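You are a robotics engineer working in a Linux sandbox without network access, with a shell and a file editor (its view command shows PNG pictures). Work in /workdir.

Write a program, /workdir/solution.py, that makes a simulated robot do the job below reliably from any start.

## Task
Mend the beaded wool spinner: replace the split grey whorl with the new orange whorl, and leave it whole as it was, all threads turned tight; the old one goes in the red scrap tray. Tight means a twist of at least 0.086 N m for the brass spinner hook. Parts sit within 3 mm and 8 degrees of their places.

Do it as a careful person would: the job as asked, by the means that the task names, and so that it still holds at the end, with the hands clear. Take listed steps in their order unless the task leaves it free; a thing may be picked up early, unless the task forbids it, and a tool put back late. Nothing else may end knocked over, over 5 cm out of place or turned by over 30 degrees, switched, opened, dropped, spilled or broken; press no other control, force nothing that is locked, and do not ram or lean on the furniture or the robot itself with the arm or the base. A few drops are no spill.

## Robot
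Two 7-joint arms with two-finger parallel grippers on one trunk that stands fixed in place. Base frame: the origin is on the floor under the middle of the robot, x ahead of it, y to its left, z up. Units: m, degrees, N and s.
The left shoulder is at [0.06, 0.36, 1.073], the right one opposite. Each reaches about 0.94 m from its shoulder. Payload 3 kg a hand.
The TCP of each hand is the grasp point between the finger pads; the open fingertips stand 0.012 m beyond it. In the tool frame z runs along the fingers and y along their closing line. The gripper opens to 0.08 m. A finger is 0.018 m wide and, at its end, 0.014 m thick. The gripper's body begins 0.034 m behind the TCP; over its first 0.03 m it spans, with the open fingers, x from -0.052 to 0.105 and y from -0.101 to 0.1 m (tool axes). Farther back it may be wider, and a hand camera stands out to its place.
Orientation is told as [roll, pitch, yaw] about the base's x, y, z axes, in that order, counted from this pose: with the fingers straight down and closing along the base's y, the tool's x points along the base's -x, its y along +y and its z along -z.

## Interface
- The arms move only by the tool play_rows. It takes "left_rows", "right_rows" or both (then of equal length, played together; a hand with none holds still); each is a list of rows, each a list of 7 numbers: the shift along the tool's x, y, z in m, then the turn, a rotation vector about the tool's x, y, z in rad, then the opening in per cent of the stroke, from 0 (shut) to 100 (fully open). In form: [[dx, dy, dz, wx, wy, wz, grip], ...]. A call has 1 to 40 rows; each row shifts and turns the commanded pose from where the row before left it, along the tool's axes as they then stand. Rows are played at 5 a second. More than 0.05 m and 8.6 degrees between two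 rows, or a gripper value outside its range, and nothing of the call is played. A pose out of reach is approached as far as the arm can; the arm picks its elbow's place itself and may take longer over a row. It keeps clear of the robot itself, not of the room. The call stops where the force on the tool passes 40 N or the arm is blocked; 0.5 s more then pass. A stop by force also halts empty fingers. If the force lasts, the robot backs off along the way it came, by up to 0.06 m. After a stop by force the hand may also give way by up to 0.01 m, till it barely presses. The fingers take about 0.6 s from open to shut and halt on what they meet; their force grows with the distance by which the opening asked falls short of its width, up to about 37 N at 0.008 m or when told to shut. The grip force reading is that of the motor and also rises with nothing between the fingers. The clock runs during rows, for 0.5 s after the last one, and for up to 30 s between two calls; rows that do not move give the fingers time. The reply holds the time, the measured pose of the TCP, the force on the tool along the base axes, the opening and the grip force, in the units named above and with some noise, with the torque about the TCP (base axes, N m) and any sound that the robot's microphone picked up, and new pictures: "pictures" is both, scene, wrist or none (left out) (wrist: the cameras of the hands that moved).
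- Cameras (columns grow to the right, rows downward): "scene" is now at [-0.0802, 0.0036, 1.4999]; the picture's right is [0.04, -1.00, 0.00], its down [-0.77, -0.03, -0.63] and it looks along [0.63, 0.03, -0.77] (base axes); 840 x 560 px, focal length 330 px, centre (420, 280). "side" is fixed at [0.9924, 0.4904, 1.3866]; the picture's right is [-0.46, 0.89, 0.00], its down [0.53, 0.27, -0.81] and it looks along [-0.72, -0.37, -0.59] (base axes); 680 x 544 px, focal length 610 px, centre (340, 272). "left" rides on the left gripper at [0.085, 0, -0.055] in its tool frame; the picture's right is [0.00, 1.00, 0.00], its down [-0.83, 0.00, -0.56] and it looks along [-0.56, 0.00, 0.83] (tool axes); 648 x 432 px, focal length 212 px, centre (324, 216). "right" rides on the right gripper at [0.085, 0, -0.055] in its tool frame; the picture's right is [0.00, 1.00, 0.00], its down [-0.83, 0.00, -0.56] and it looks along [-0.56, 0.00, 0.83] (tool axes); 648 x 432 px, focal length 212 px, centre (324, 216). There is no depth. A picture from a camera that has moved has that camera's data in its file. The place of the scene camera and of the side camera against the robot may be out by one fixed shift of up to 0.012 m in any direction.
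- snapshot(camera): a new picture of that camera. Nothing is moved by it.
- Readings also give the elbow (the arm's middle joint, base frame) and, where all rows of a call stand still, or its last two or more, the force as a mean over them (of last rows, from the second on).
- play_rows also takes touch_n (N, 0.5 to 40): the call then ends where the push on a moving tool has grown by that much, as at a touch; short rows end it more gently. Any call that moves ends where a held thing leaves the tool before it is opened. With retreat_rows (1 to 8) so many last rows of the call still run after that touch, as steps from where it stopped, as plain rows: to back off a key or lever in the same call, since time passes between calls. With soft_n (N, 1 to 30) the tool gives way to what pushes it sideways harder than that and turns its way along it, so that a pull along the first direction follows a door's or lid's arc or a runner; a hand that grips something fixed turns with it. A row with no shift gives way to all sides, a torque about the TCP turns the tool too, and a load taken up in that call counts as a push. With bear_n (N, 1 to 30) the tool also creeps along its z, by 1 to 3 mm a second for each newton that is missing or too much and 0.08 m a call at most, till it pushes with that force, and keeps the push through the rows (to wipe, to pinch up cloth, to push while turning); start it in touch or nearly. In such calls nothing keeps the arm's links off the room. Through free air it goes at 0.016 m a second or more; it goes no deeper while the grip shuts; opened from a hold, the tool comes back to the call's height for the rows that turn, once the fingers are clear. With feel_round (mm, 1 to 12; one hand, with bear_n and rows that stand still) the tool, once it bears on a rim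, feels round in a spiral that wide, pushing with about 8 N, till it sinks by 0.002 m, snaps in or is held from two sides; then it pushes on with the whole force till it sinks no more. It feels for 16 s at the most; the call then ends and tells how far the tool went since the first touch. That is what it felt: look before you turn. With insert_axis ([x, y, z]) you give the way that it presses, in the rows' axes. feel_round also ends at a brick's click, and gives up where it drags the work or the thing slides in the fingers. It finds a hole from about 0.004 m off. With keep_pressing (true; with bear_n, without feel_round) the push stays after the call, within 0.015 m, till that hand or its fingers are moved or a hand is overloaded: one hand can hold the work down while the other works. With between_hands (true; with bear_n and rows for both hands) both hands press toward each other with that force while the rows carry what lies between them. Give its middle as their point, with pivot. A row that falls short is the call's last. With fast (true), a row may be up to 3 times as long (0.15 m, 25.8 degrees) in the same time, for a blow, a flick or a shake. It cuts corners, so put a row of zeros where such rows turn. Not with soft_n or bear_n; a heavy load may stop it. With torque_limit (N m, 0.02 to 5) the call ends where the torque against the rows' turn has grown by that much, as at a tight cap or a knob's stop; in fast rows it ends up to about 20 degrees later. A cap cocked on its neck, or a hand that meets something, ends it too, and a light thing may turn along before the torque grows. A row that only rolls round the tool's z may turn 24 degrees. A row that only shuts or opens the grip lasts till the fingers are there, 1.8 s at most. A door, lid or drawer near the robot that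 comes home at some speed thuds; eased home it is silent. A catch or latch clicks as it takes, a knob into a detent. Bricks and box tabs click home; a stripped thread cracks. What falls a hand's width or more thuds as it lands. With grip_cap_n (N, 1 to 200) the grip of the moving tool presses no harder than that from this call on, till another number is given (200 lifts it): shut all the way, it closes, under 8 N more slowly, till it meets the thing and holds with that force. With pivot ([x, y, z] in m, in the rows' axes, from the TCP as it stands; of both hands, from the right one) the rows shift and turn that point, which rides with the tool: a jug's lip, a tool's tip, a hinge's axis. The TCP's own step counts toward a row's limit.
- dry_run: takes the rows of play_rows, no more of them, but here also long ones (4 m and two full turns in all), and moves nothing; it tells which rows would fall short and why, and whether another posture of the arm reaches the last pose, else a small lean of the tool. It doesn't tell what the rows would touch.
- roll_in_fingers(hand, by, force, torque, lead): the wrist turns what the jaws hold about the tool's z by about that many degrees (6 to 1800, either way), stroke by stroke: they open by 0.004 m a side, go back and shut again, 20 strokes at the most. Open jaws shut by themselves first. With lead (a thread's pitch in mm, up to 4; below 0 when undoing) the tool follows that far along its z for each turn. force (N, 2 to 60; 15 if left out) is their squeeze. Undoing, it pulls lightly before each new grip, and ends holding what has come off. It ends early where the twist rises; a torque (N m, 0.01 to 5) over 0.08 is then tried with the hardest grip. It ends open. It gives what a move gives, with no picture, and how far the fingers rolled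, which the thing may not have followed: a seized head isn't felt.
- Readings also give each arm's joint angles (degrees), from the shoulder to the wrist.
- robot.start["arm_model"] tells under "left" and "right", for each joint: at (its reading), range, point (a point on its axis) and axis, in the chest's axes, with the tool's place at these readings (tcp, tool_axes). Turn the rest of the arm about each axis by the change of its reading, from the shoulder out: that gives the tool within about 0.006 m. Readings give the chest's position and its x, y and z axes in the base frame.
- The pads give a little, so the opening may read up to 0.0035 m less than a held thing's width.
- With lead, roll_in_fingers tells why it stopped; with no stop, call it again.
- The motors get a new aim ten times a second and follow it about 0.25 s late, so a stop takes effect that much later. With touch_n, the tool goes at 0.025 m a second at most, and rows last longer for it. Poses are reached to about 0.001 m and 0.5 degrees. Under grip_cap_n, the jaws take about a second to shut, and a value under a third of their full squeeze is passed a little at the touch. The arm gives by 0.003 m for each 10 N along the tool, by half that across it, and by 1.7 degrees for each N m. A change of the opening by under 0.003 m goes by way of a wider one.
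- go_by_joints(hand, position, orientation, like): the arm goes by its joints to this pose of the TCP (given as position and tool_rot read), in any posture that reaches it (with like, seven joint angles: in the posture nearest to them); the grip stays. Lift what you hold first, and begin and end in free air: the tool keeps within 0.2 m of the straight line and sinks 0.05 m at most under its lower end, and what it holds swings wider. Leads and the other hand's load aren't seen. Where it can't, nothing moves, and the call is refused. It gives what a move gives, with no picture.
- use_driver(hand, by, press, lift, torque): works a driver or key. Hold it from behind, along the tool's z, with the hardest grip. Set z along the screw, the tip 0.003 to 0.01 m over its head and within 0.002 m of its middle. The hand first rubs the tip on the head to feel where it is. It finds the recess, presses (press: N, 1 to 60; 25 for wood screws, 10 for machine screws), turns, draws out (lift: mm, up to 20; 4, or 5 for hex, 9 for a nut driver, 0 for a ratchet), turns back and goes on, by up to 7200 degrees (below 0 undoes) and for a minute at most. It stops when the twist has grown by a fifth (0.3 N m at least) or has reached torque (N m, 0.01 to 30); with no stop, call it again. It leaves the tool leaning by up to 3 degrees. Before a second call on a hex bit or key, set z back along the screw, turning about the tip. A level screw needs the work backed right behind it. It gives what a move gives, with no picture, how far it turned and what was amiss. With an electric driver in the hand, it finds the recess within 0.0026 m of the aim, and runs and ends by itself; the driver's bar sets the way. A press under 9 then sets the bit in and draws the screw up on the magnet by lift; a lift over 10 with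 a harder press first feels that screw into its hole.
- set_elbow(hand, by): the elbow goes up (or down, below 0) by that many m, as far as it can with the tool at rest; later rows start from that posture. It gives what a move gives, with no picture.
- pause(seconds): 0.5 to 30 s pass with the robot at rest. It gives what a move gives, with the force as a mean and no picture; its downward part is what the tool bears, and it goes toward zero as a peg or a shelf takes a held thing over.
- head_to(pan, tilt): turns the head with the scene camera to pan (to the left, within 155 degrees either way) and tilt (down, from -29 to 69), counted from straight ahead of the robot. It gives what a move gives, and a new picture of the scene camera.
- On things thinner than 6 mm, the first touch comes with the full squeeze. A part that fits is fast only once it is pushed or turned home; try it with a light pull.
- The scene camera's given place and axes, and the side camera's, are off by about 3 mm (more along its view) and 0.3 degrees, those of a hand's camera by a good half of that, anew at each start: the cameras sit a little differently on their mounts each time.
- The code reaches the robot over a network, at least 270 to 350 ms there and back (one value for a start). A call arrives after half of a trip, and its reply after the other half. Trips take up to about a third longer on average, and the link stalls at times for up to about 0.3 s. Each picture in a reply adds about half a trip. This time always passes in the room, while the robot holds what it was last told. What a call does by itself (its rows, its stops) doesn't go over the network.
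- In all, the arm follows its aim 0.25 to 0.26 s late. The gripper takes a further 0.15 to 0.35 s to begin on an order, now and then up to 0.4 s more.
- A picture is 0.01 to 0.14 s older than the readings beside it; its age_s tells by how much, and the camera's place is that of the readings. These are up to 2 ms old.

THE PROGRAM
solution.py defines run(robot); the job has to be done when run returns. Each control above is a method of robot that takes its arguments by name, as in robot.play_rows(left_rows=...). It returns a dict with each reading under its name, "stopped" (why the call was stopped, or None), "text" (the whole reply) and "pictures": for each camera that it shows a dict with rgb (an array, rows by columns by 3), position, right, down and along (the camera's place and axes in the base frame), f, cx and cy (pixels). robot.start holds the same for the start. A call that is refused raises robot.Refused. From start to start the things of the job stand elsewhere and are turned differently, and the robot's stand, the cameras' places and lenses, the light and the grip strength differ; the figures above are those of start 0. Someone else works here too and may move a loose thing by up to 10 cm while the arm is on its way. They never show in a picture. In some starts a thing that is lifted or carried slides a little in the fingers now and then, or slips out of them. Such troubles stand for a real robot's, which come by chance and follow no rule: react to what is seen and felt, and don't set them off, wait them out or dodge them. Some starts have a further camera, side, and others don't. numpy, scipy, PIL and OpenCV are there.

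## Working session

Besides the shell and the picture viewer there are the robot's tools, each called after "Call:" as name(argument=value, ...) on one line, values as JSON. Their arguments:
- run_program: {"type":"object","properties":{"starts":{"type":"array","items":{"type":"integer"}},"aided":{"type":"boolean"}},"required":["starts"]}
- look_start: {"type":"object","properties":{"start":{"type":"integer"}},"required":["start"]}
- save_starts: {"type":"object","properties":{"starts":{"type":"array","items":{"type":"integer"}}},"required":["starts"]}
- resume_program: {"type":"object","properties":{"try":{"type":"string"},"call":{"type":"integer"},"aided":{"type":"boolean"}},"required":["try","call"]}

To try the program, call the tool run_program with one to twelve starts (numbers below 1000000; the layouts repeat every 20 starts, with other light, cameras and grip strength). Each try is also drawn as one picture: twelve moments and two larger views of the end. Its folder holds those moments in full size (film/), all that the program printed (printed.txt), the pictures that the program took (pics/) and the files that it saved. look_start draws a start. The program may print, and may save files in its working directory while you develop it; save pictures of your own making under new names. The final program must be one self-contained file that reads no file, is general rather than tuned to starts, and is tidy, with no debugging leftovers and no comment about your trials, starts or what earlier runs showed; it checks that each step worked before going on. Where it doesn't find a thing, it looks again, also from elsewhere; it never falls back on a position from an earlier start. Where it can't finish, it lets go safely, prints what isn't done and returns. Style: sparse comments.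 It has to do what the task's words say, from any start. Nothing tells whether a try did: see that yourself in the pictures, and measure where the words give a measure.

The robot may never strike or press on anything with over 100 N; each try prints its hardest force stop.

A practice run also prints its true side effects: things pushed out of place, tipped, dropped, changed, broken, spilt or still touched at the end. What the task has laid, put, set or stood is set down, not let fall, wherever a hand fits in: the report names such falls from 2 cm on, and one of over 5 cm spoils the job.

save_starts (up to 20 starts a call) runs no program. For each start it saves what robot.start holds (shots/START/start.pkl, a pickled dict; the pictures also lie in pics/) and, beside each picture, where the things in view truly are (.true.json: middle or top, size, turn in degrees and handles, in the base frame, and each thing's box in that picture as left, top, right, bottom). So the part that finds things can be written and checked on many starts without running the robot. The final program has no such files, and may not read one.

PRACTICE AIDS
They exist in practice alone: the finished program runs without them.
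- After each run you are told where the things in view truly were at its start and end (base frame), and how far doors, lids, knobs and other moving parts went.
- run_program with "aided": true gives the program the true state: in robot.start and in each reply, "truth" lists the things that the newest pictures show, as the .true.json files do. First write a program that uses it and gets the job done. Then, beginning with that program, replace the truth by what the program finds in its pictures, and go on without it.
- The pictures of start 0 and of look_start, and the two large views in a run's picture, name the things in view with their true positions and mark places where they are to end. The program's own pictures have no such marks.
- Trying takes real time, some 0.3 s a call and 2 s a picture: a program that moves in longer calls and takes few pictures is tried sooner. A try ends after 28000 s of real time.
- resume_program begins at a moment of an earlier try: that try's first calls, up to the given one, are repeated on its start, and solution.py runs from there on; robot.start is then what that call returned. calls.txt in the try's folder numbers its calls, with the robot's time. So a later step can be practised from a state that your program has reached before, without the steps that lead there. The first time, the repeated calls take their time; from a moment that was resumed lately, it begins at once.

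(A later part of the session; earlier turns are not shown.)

View /workdir/pics/v.png

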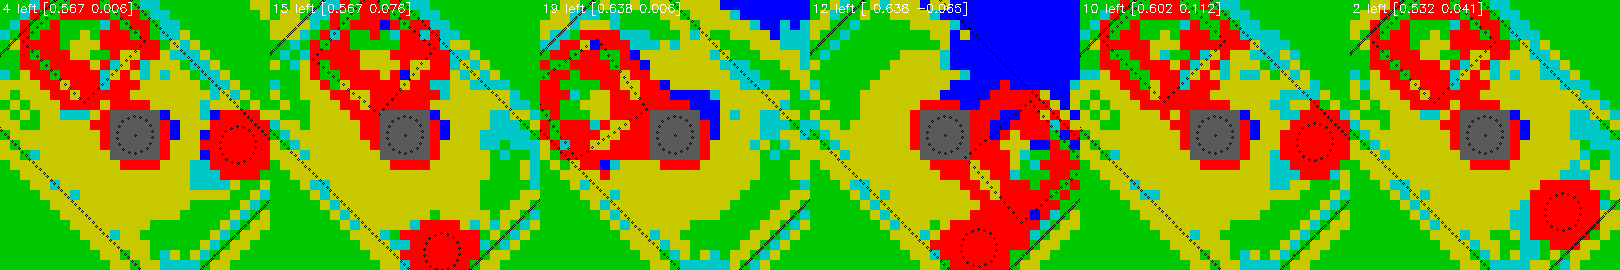

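```bash
cd /workdir; wc -l dev/p1.py dev/p2.py dev/p3.py dev/dbg.py; cat dev/p1.py
```

```text
  340 dev/p1.py
  140 dev/p2.py
  717 dev/p3.py
   96 dev/dbg.py
 1293 total
"""Mend the beaded wool spinner: one hand steadies the shaft, the other swaps the whorl."""
from collections import namedtuple
from itertools import combinations

import cv2
import numpy as np
from scipy.optimize import least_squares
from scipy.spatial.transform import Rotation

MM = 0.001
UP = np.array([0.0, 0.0, 1.0])
LEVEL = np.array([1.0, 1.0, 0.0])
DOWN = np.diag([-1.0, 1.0, -1.0])

Pose = namedtuple('Pose', 'centre axis')


def lathe(profile):
    """Points of a turned body about its middle, from (radius, height) pairs in mm."""
    angles = np.linspace(0, 2 * np.pi, 48, endpoint=False)
    return MM * np.array([[r * np.cos(a), r * np.sin(a), z] for r, z in profile for a in angles])


BEAD = lathe([(np.sqrt(9.55 ** 2 - z ** 2), z) for z in np.linspace(-7, 7, 11)])
WHORL = lathe([(20, -7), (26.3, -5.7), (27.1, -2), (27.1, 2), (26.3, 5.7), (20, 7)])
SHAPE = dict(grey=WHORL, orange=WHORL, purple=BEAD, pink=BEAD,
             hook=lathe([(8.2, -7), (8.8, -6.4), (8.8, 3.6), (3.4, 7.5)]),
             pin=lathe([(2.9, -7), (2.9, -1.2), (2.2, 0)]), bore=lathe([(3.25, 6.4)]))
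WHORLS, BEADS = ('grey', 'orange'), ('purple', 'pink')
PARTS = *WHORLS, *BEADS, 'hook'
GROOVES = lathe([(14, 7), (20.1, 7)])
WIRE = lathe([(1, 8), (1, 12), (4, 15), (4, 21), (1, 24)])
FOOT = lathe([(26, 0), (12, 44)])
RADIUS = {name: points[:, 0].max() for name, points in SHAPE.items()}
HALF = 7 * MM
TITLE = dict(grey='split grey whorl', orange='new orange whorl', purple='purple bead', pink='pink bead',
             hook='brass hook', tray='red scrap tray')

# Heights over the collar that the whorl rests on.
SEAT = dict(grey=7 * MM, orange=7 * MM, purple=21 * MM, pink=35 * MM, hook=49 * MM, pin=49 * MM)
MAT = -0.115
HOVER = 0.098

MAT_AREA = 0.288 * 0.178
TRAY_SIDE, TRAY_HEIGHT = 0.09, 0.022
PITCH = 1 * MM
TIGHT = 0.135
TRIES = 10

# How far beyond the TCP a part's middle is gripped; the fingertips then end just over its foot.
DEPTH = 7 * MM
# A part that sits more askew than this in the fingers is set down and taken anew.
LEAN = dict(hook=3)
LOWEST, HIGHEST = -32, 44
HOOK_OPENING = 0.027
SEARCH = MM * np.array([(x, y, 0) for x, y in ((0, 0), (0, 0), (1.5, 0), (-1.5, 0), (0, 1.2), (0, -1.2), (3, 0), (-3, 0))])
SIDE_POSTURE = [10, 50, 15, 110, 105, 72, 17]

# Direction (degrees) and distance from white in the plane of log(R/G), log(B/G), then brightness against the mat.
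COLOUR = dict(purple=[42, 80, 0.35, 2, 0.2, 9], pink=[9, 38, 0.3, 0.8, 0.5, 9], tray=[-12, 7, 0.36, 2, 0.3, 9],
              orange=[[-54, -28, 0.46, 1.5, 0.9, 9], [-57, -34, 0.6, 1.5, 0.25, 9]],
              hook=[-88, -57, 0.45, 3, 0.25, 9], pin=[-88, -55, 0.45, 3, 0.25, 9],
              grey=[-70, -30, 0.085, 0.2, 0.4, 1.6], mat=[-45, -24, 0.2, 0.31, 0.55, 1.35])
MAT_TINT = np.exp([0.2, 0.0, -0.14])


class Mishap(Exception):
    """A step went wrong but can be tried again."""


class Unfinished(Exception):
    """The job cannot be carried on."""


def unit(vector):
    return vector / np.linalg.norm(vector)


def heading(degrees):
    return np.array([np.cos(np.radians(degrees)), np.sin(np.radians(degrees)), 0.0])


def bearing(vector):
    return np.degrees(np.arctan2(vector[1], vector[0]))


def wrap(degrees):
    return (degrees + 180) % 360 - 180


def span(vector):
    return np.hypot(vector[..., 0], vector[..., 1])


def hand_axes(yaw, pitch=0.0):
    """Tool axes; the camera stands opposite the yaw's heading, and a positive pitch raises it."""
    return Rotation.from_euler('ZY', [yaw, pitch], degrees=True).as_matrix() @ DOWN


def across(axis):
    """Rows: two directions square to the axis, then the axis."""
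    side = unit(np.cross(axis, [0.31, 0.95, 0.05]))
    return np.array([side, np.cross(axis, side), axis])


def disc(radius):
    return cv2.getStructuringElement(cv2.MORPH_ELLIPSE, (2 * radius + 1, 2 * radius + 1))


class View:
    """A picture with its camera."""

    def __init__(self, picture, fix=np.zeros(6), mat=None):
        self.rgb = np.asarray(picture['rgb'], np.float32)
        self.f = picture['f']
        self.middle = np.array([picture['cx'], picture['cy']]) - 0.5
        self.given = np.array(picture['position']), np.array([picture[k] for k in ('right', 'down', 'along')])
        self.correct(fix)
        if mat is None:
            bright = self.rgb[self.rgb.min(2) > np.percentile(self.rgb.min(2), 85)]
            mat = 0.55 * MAT_TINT * np.median(bright, axis=0)
        balanced = (self.rgb + 4) * MAT_TINT / (mat + 4)
        chroma = np.log(balanced[..., [0, 2]] / balanced[..., [1]])
        self.hue = np.degrees(np.arctan2(chroma[..., 1], chroma[..., 0]))
        self.strength = span(chroma)
        self.brightness = self.rgb.max(2) / mat.max()
        self.shade = np.log(self.rgb.sum(2) + 12)
        self.masks = {'bore': np.uint8(cv2.morphologyEx(self.shade, cv2.MORPH_BLACKHAT, disc(8)) > 0.55)}

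    def correct(self, fix):
        position, axes = self.given
        self.position = position + fix[:3] @ axes
        self.axes = Rotation.from_rotvec(fix[3:]).as_matrix() @ axes

    def project(self, points):
        local = (points - self.position) @ self.axes.T
        return self.middle + self.f * local[..., :2] / np.maximum(local[..., 2:], 0.01)

    def ray(self, pixels):
        flat = (pixels - self.middle) / self.f
        return np.concatenate([flat, np.ones_like(flat[..., :1])], -1) @ self.axes

    def on_level(self, pixels, z):
        ray = self.ray(pixels)
        return self.position + ray * (z - self.position[2]) / np.minimum(ray[..., 2:], -0.01)

    def mask(self, name):
        if name not in self.masks:
            values = np.dstack([self.hue, self.strength, self.brightness])
            self.masks[name] = np.uint8(np.any([np.all((values > low) & (values < high), 2)
                                                for low, high in np.reshape(COLOUR[name], (-1, 3, 2)).swapaxes(1, 2)], 0))
        return self.masks[name]

    def sample(self, image, points):
        """The image's values at a grid of points in the room."""
        pixels = np.float32(self.project(points))
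        return cv2.remap(image, pixels[..., 0], pixels[..., 1], cv2.INTER_LINEAR)

    def blobs(self, name, least=6):
        """Centres and areas of the patches of a colour, the largest first."""
        _, _, stats, centres = cv2.connectedComponentsWithStats(self.mask(name))
        found = [(c, a) for c, a in zip(centres[1:], stats[1:, cv2.CC_STAT_AREA]) if a >= least]
        return sorted(found, key=lambda blob: -blob[1])

    def hull(self, points):
        return cv2.convexHull(self.project(points).astype(np.float32))

    def match(self, model, pose, reach):
        """The shift in pixels that lays the model best on its colours, and how well each part then agrees."""
        hulls = [self.hull(pose.centre + points @ across(pose.axis)) for _, points in model]
        x, y, width, height = cv2.boundingRect(np.vstack(hulls))
        corner, size = np.array([x - 4, y - 4]), np.array([width + 8, height + 8])
        if size.max() > 400 or np.any(np.abs(corner + size / 2 - self.middle) > self.middle + reach):
            return np.zeros(2), np.zeros(len(model))
        window = np.float32([[1, 0, reach - corner[0]], [0, 1, reach - corner[1]]])
        covered = np.zeros(size[::-1], np.uint8)
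        scores = []
        for (name, _), hull in zip(model, hulls):
            inside = cv2.fillConvexPoly(np.zeros_like(covered), np.int32((hull - corner) * 16), 1, shift=4)
            inside &= 1 - covered
            covered |= inside
            around = cv2.dilate(inside, disc(3)) - inside
            template = np.float32(inside / max(inside.sum(), 1) - around / max(around.sum(), 1))
            seen = cv2.warpAffine(np.float32(self.mask(name)), window, tuple(int(n) for n in size + 2 * reach))
            scores.append(cv2.matchTemplate(seen, template, cv2.TM_CCORR))
        x, y = cv2.minMaxLoc(sum(scores))[3]
        return np.array([x - reach, y - reach]), np.array([score[y, x] for score in scores])

    def edges(self, model, pose, shift, reach):
        """Points on the model's outline, the edges found near them, and the outline's normals."""
        frame = across(pose.axis)
        steps = np.arange(-reach - 1, reach + 1.01, 0.25)
        found, above = [], []
        for name, points in model:
            pixels = self.project(pose.centre + points @ frame)
            order = cv2.convexHull(pixels.astype(np.float32), returnPoints=False)[:, 0]
            order = np.append(order, order[0])
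            run = np.append(0, np.cumsum(span(np.diff(pixels[order], axis=0))))
            at = np.linspace(0, run[-1], 64, endpoint=False)
            rim = np.stack([np.interp(at, run, points[order, i]) for i in range(3)], 1)
            outline = self.project(pose.centre + rim @ frame)
            tangent = np.roll(outline, -1, 0) - np.roll(outline, 1, 0)
            normal = tangent[:, ::-1] * [1, -1] / span(tangent)[:, None]
            normal *= np.sign(np.sum((outline - outline.mean(0)) * normal))
            probe = np.float32((outline + shift)[:, None] + steps[:, None] * normal[:, None])
            line = cv2.remap(self.rgb, probe[..., 0], probe[..., 1], cv2.INTER_LINEAR, borderMode=cv2.BORDER_REPLICATE)
            change, offsets = np.linalg.norm(line[:, 6:] - line[:, :-6], axis=2), steps[3:-3]
            best = offsets[np.argmax(change * np.exp(-0.5 * (offsets / reach) ** 2), 1)]
            change = change * (np.abs(offsets - best[:, None]) <= 1)
            weight = np.clip(change - 0.6 * change.max(1, keepdims=True), 0, None) + 1e-9
            offset = weight @ offsets / weight.sum(1)
            good = (change.max(1) > 10) & (np.abs(offset) < reach - 0.3)
            if name == 'pin':
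                good &= rim[:, 2] > points[:, 2].min() + 0.1 * MM
            for hull in above:
                good &= np.array([cv2.pointPolygonTest(hull, tuple(p), True) < -2.5 for p in outline.tolist()])
            above.append(self.hull(pose.centre + points @ frame))
            found.append((rim[good], (outline + shift + offset[:, None] * normal)[good], normal[good]))
        return [np.vstack(column) for column in zip(*found)]


def fit(views, shifts, model, pose, spread, calibrate=False):
    """Lay the model's outline on the edges in the views; spread is how far x, y, z and the tilt may be out.

    Returns the pose, the share of the outline that lies on edges, and the correction of the camera."""
    frame = across(pose.axis)
    prior = np.array([*spread, spread[3]] + calibrate * (3 * [2.5 * MM] + 3 * [0.003]))

    def posed(x):
        if calibrate:
            for view in views:
                view.correct(x[5:] * prior[5:])
        change = x[:5] * prior[:5]
        return Pose(pose.centre + change[:3], unit(pose.axis + change[3:] @ frame[:2]))

    def misses(x):
        now = posed(x)
        return np.concatenate([np.sum((view.project(now.centre + rim @ across(now.axis)) - edge) * normal, 1)
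                               for view, (rim, edge, normal) in zip(views, marks)])

    def residuals(x):
        miss = misses(x)
        return np.append(np.sign(miss) * soft * np.sqrt(np.log1p((miss / soft) ** 2)), x)

    x = np.zeros(len(prior))
    for reach, soft in ((3.5, 3.0), (2.5, 0.6), (2.0, 0.4)):
        marks = [view.edges(model, posed(x), shift, reach) for view, shift in zip(views, shifts)]
        shifts = [np.zeros(2)] * len(views)
        x = least_squares(residuals, x, max_nfev=20).x
    share = np.sum(np.abs(misses(x)) < 0.8) / (64 * len(views) * len(model))
    return posed(x), share, x[5:] * prior[5:]


def measure(views, name, pose, spread, reach=30):
    """The pose of a part that should be near the given one, or None where it is not seen there."""
    model = [(name, SHAPE[name])]
    shifts, scores = zip(*(view.match(model, pose, reach) for view in views))
    if np.min(scores) < 0.3:
        return None
    return fit(views, shifts, model, pose, spread)[0]


def held_whorl(view, pose, hinge):
    """A whorl's pose by its bore and the grooves round it; it may have slid, or turned about the hinge."""
    height = SHAPE['bore'][0, 2]
    bore = pose.centre + height * pose.axis
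    pixel = view.project(bore) + view.match([('bore', SHAPE['bore'])], pose, 22)[0]
    rays = view.ray(pixel + np.mgrid[-1:1.1:0.5, -1:1.1:0.5].reshape(2, -1).T)
    depths = (bore - view.position) @ view.axes[2] + MM * np.arange(-9, 9, 0.5)
    bores = view.position + np.vstack([depth * rays for depth in depths])
    lines = np.clip(cv2.GaussianBlur(view.shade, (0, 0), 1.5) - view.shade, -0.06, 0.06)
    poses = []
    for turn in np.radians(np.arange(-26, 27)):
        axis = Rotation.from_rotvec(turn * hinge).apply(pose.axis)
        centres = bores - height * axis
        darkness = view.sample(lines, centres[:, None] + GROOVES @ across(axis)).mean(1)
        poses.append((darkness.max(), turn, Pose(centres[darkness.argmax()], axis)))
    darkness, _, pose = max(poses)
    return pose if darkness > 0.014 else None


def lie_of(views, name, centre):
    """The axis of a bead or the hook on the table, which may have fallen over."""
    def agreement(view, axis):
        model, unseen = [(name, SHAPE[name])], 0.0
        facing = axis @ unit(view.position - centre)
        if name == 'hook':
            model.append((name, WIRE))
        elif abs(facing) > 0.25:
            model.insert(0, ('bore', SHAPE['bore'] * np.sign(facing)))
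        else:
            unseen = 0.3
        return view.match(model, Pose(centre, axis), 6)[1].sum() + unseen

    tilts = np.radians([90] if name == 'hook' else [55, 72, 88])
    axes = [UP] + [np.sin(tilt) * heading(turn) + np.cos(tilt) * UP for tilt in tilts for turn in range(0, 360, 10)]
    return max(axes, key=lambda axis: sum(agreement(view, axis) for view in views))


def commonest(colours):
    """The colour that most of the samples share, whatever their brightness."""
    tints = np.log(colours[:, [0, 2]] / colours[:, [1]])
    alike = span(tints[:, None] - tints) < 0.03
    return np.median(colours[alike[alike.sum(1).argmax()]], axis=0)


def stack_model(names):
    return [(name, SHAPE[name] + SEAT[name] * UP) for name in reversed(names)]


def crossing(views, pixels):
    """The point nearest to the rays through these pixels."""
    rays = [unit(view.ray(pixel)) for view, pixel in zip(views, pixels)]
    squares = [np.eye(3) - np.outer(ray, ray) for ray in rays]
    return np.linalg.lstsq(sum(squares), sum(s @ view.position for s, view in zip(squares, views)), rcond=None)[0]


def find_beads(views):
    """The purple bead that has the pink one just over it, or None."""
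    purple = [[centre for centre, _ in view.blobs('purple', 3)[:8]] for view in views]
    best, best_score = None, 2.0
    for i, j in combinations(range(len(views)), 2):
        for a in purple[i]:
            for b in purple[j]:
                point = crossing((views[i], views[j]), (a, b))
                rays = [unit(point - views[k].position) for k in (i, j)]
                if not (0.2 < point[0] < 1.0 and abs(point[1]) < 0.7 and 0.5 < point[2] < 1.2) or rays[0] @ rays[1] > 0.98:
                    continue
                seen = []
                for view, centres in zip(views, purple):
                    slack = view.f * 0.016 / np.linalg.norm(point - view.position) + 2
                    near = [c for c in centres if span(c - view.project(point)) < slack]
                    if near:
                        over = near[0] + view.project(point + 2 * HALF * UP) - view.project(point)
                        pink = cv2.getRectSubPix(np.float32(view.mask('pink')), (7, 7), tuple(over.tolist())).mean()
                        seen.append((view, near[0], 1 + min(pink, 0.4)))
                score = sum(weight for _, _, weight in seen)
                if score > best_score:
                    best, best_score = crossing(*list(zip(*seen))[:2]), score
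    return best
```

```bash
cd /workdir; cat dev/p2.py
```

```text
def tray_pose(view, centre, reach):
    """The tray's middle and turn, and how well they agree with the picture."""
    corners = [(x * (half - 0.004 * (k == 0)), y * (half - 0.004 * (k == 1)), z)
               for half, z in ((TRAY_SIDE / 2, TRAY_HEIGHT / 2), (TRAY_SIDE / 2 - 0.002, -TRAY_HEIGHT / 2))
               for x in (-1, 1) for y in (-1, 1) for k in (0, 1)]
    results = []
    for turn in range(0, 90, 3):
        points = Rotation.from_euler('z', turn, degrees=True).apply(corners) @ across(UP).T
        shift, score = view.match([('tray', points)], Pose(centre, UP), reach)
        results.append((view.on_level(view.project(centre) + shift, centre[2]), turn, score[0]))
    return max(results, key=lambda result: result[2])


def hand_clearance(position, axes, opening, balls):
    """The least gap between balls (x, y, z, radius) and a hand that comes in along its fingers."""
    half = opening / 2
    # Middle and half width in x, the same in |y|, and the front face in z.
    blocks = np.array([(0, 0.009, half + 0.005, 0.009, 0.012), (0, 0.011, half + 0.014, 0.013, -0.01),
                       (0, 0.022, 0, 0.102, -0.034), (0, 0.029, 0, 0.102, -0.06), (0, 0.045, 0, 0.09, -0.1),
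                       (-0.04, 0.013, 0, 0.02, -0.04), (0.06, 0.048, 0, 0.018, -0.047)])
    x, y, z = ((balls[:, :3] - position) @ axes).T[..., None]
    outside = np.maximum([np.abs(x - blocks[:, 0]) - blocks[:, 1], np.abs(np.abs(y) - blocks[:, 2]) - blocks[:, 3],
                          z - blocks[:, 4]], 0)
    return np.min(np.linalg.norm(outside, axis=0) - balls[:, 3:])


def low_grip(pitch, height):
    """Where in the hand a part is whose middle stands so high, when the fingertips just clear the table."""
    up = hand_axes(0, pitch)[2]
    return (0.012 * up[2] - 0.009 * abs(up[0]) - 0.002 + height) * up


class Arm:
    """One arm, and the pose that it was last told to take."""

    def __init__(self, robot, readings, side):
        self.robot, self.readings, self.side = robot, readings, side
        self.sign = 1 if side == 'left' else -1
        self.shoulder = np.add(readings['chest position'], readings['arm_model'][side]['point'][0])
        self.opening = min(self.width, 0.08)
        self.fix, self.mat_colour = np.zeros(6), None
        self.take_reading(0.0)

    @property
    def position(self):
        return np.array(self.readings[self.side + '_position'])

    @property
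    def axes(self):
        return Rotation.from_euler('xyz', self.readings[self.side + '_tool_rot'], degrees=True).as_matrix() @ DOWN

    @property
    def width(self):
        return self.readings[self.side + '_gripper_width']

    def take_reading(self, near_yaw):
        self.aim, self.aim_axes = self.position, self.axes
        self.yaw = near_yaw + wrap(bearing(self.aim_axes[:, 1]) - 90 - near_yaw)
        fingers = self.aim_axes[:, 2]
        self.pitch = np.degrees(np.arctan2(-fingers @ heading(self.yaw), -fingers[2]))

    def yaw_range(self, point):
        """The lowest and highest yaw that the wrist allows over this point."""
        return sorted(bearing(point - self.shoulder) + self.sign * np.array([-192, 102]))

    def wrist(self, position, axes):
        flange = position - 0.209 * axes[:, 2]
        inward = self.shoulder - flange
        return flange + 0.088 * unit(inward - (inward @ axes[:, 2]) * axes[:, 2])

    def overreach(self, position, axes):
        return np.linalg.norm(self.wrist(position, axes) - self.shoulder) - 0.711

    def rest_place(self):
        return np.array([0.35, self.sign * 0.33, 1.15])

    def call(self, name, **arguments):
        reply = getattr(self.robot, name)(**arguments)
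        self.readings.update(reply)
        return reply

    def look(self):
        return View(self.call('snapshot', camera=self.side)['pictures'][self.side], self.fix, self.mat_colour)

    def move(self, goal, yaw=None, pitch=None, step=0.04, turn=7.5, **options):
        """Go straight to a pose; tells why the arm was stopped, if it was."""
        start = np.array([*self.aim, self.yaw, self.pitch])
        end = np.array([*goal, self.yaw if yaw is None else yaw, self.pitch if pitch is None else pitch])
        count = int(max(np.linalg.norm((end - start)[:3]) / step, span((end - start)[3:]) / turn)) + 1
        path = np.linspace(start, end, count + 1)[1:]
        for first in range(0, count, 40):
            rows, from_yaw = [], self.yaw
            for point in path[first:first + 40]:
                axes = hand_axes(*point[3:])
                rows.append([*(point[:3] - self.aim) @ self.aim_axes,
                             *Rotation.from_matrix(self.aim_axes.T @ axes).as_rotvec()])
                self.aim, self.aim_axes, self.yaw, self.pitch = point[:3], axes, point[3], point[4]
            stopped = self.play(rows, (from_yaw + self.yaw) / 2, **options)
            if stopped:
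                return stopped
        return None

    def play(self, rows, near_yaw, **options):
        rows = [[*map(float, row), float(self.opening / 0.0008)] for row in rows]
        stopped = self.call('play_rows', **{self.side + '_rows': rows}, **options)['stopped']
        if stopped or 'bear_n' in options:
            self.take_reading(near_yaw)
        return stopped

    def spin(self, by, lead=0.0, turn=24, about=np.zeros(3), **options):
        """Roll the upright hand about a point between its fingers, rising by the lead for each turn to the left."""
        count = int(abs(by) / turn) + 1
        roll = Rotation.from_euler('z', -by / count, degrees=True)
        shift = about - roll.apply(about) - UP * lead * by / 360 / count
        self.yaw += by
        for _ in range(count):
            self.aim, self.aim_axes = self.aim + self.aim_axes @ shift, self.aim_axes @ roll.as_matrix()
        return self.play([[*shift, *roll.as_rotvec()]] * count, self.yaw - by / 2, **options)

    def settle(self, goal, within=0.5 * MM):
        """Close in on a point by the measured pose."""
        for gain in (0.9, 0.7, 0.6, 0.5, 0.5):
            miss = goal - self.position
            if span(miss) < within and abs(miss[2]) < 1.4 * within:
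                break
            if np.linalg.norm(miss) > 0.01:
                raise Mishap('the hand does not get to its place')
            self.move(self.aim + gain * miss)

    def jaws(self, opening, force=200):
        self.opening = opening
        self.play([[0] * 6], self.yaw, grip_cap_n=force)

    def swing(self, position, yaw, pitch, like):
        """Change to another posture through free air."""
        self.call('go_by_joints', hand=self.side, position=position.tolist(),
                  orientation=[0.0, float(pitch), float(wrap(yaw))], like=like)
        self.take_reading(yaw)
```

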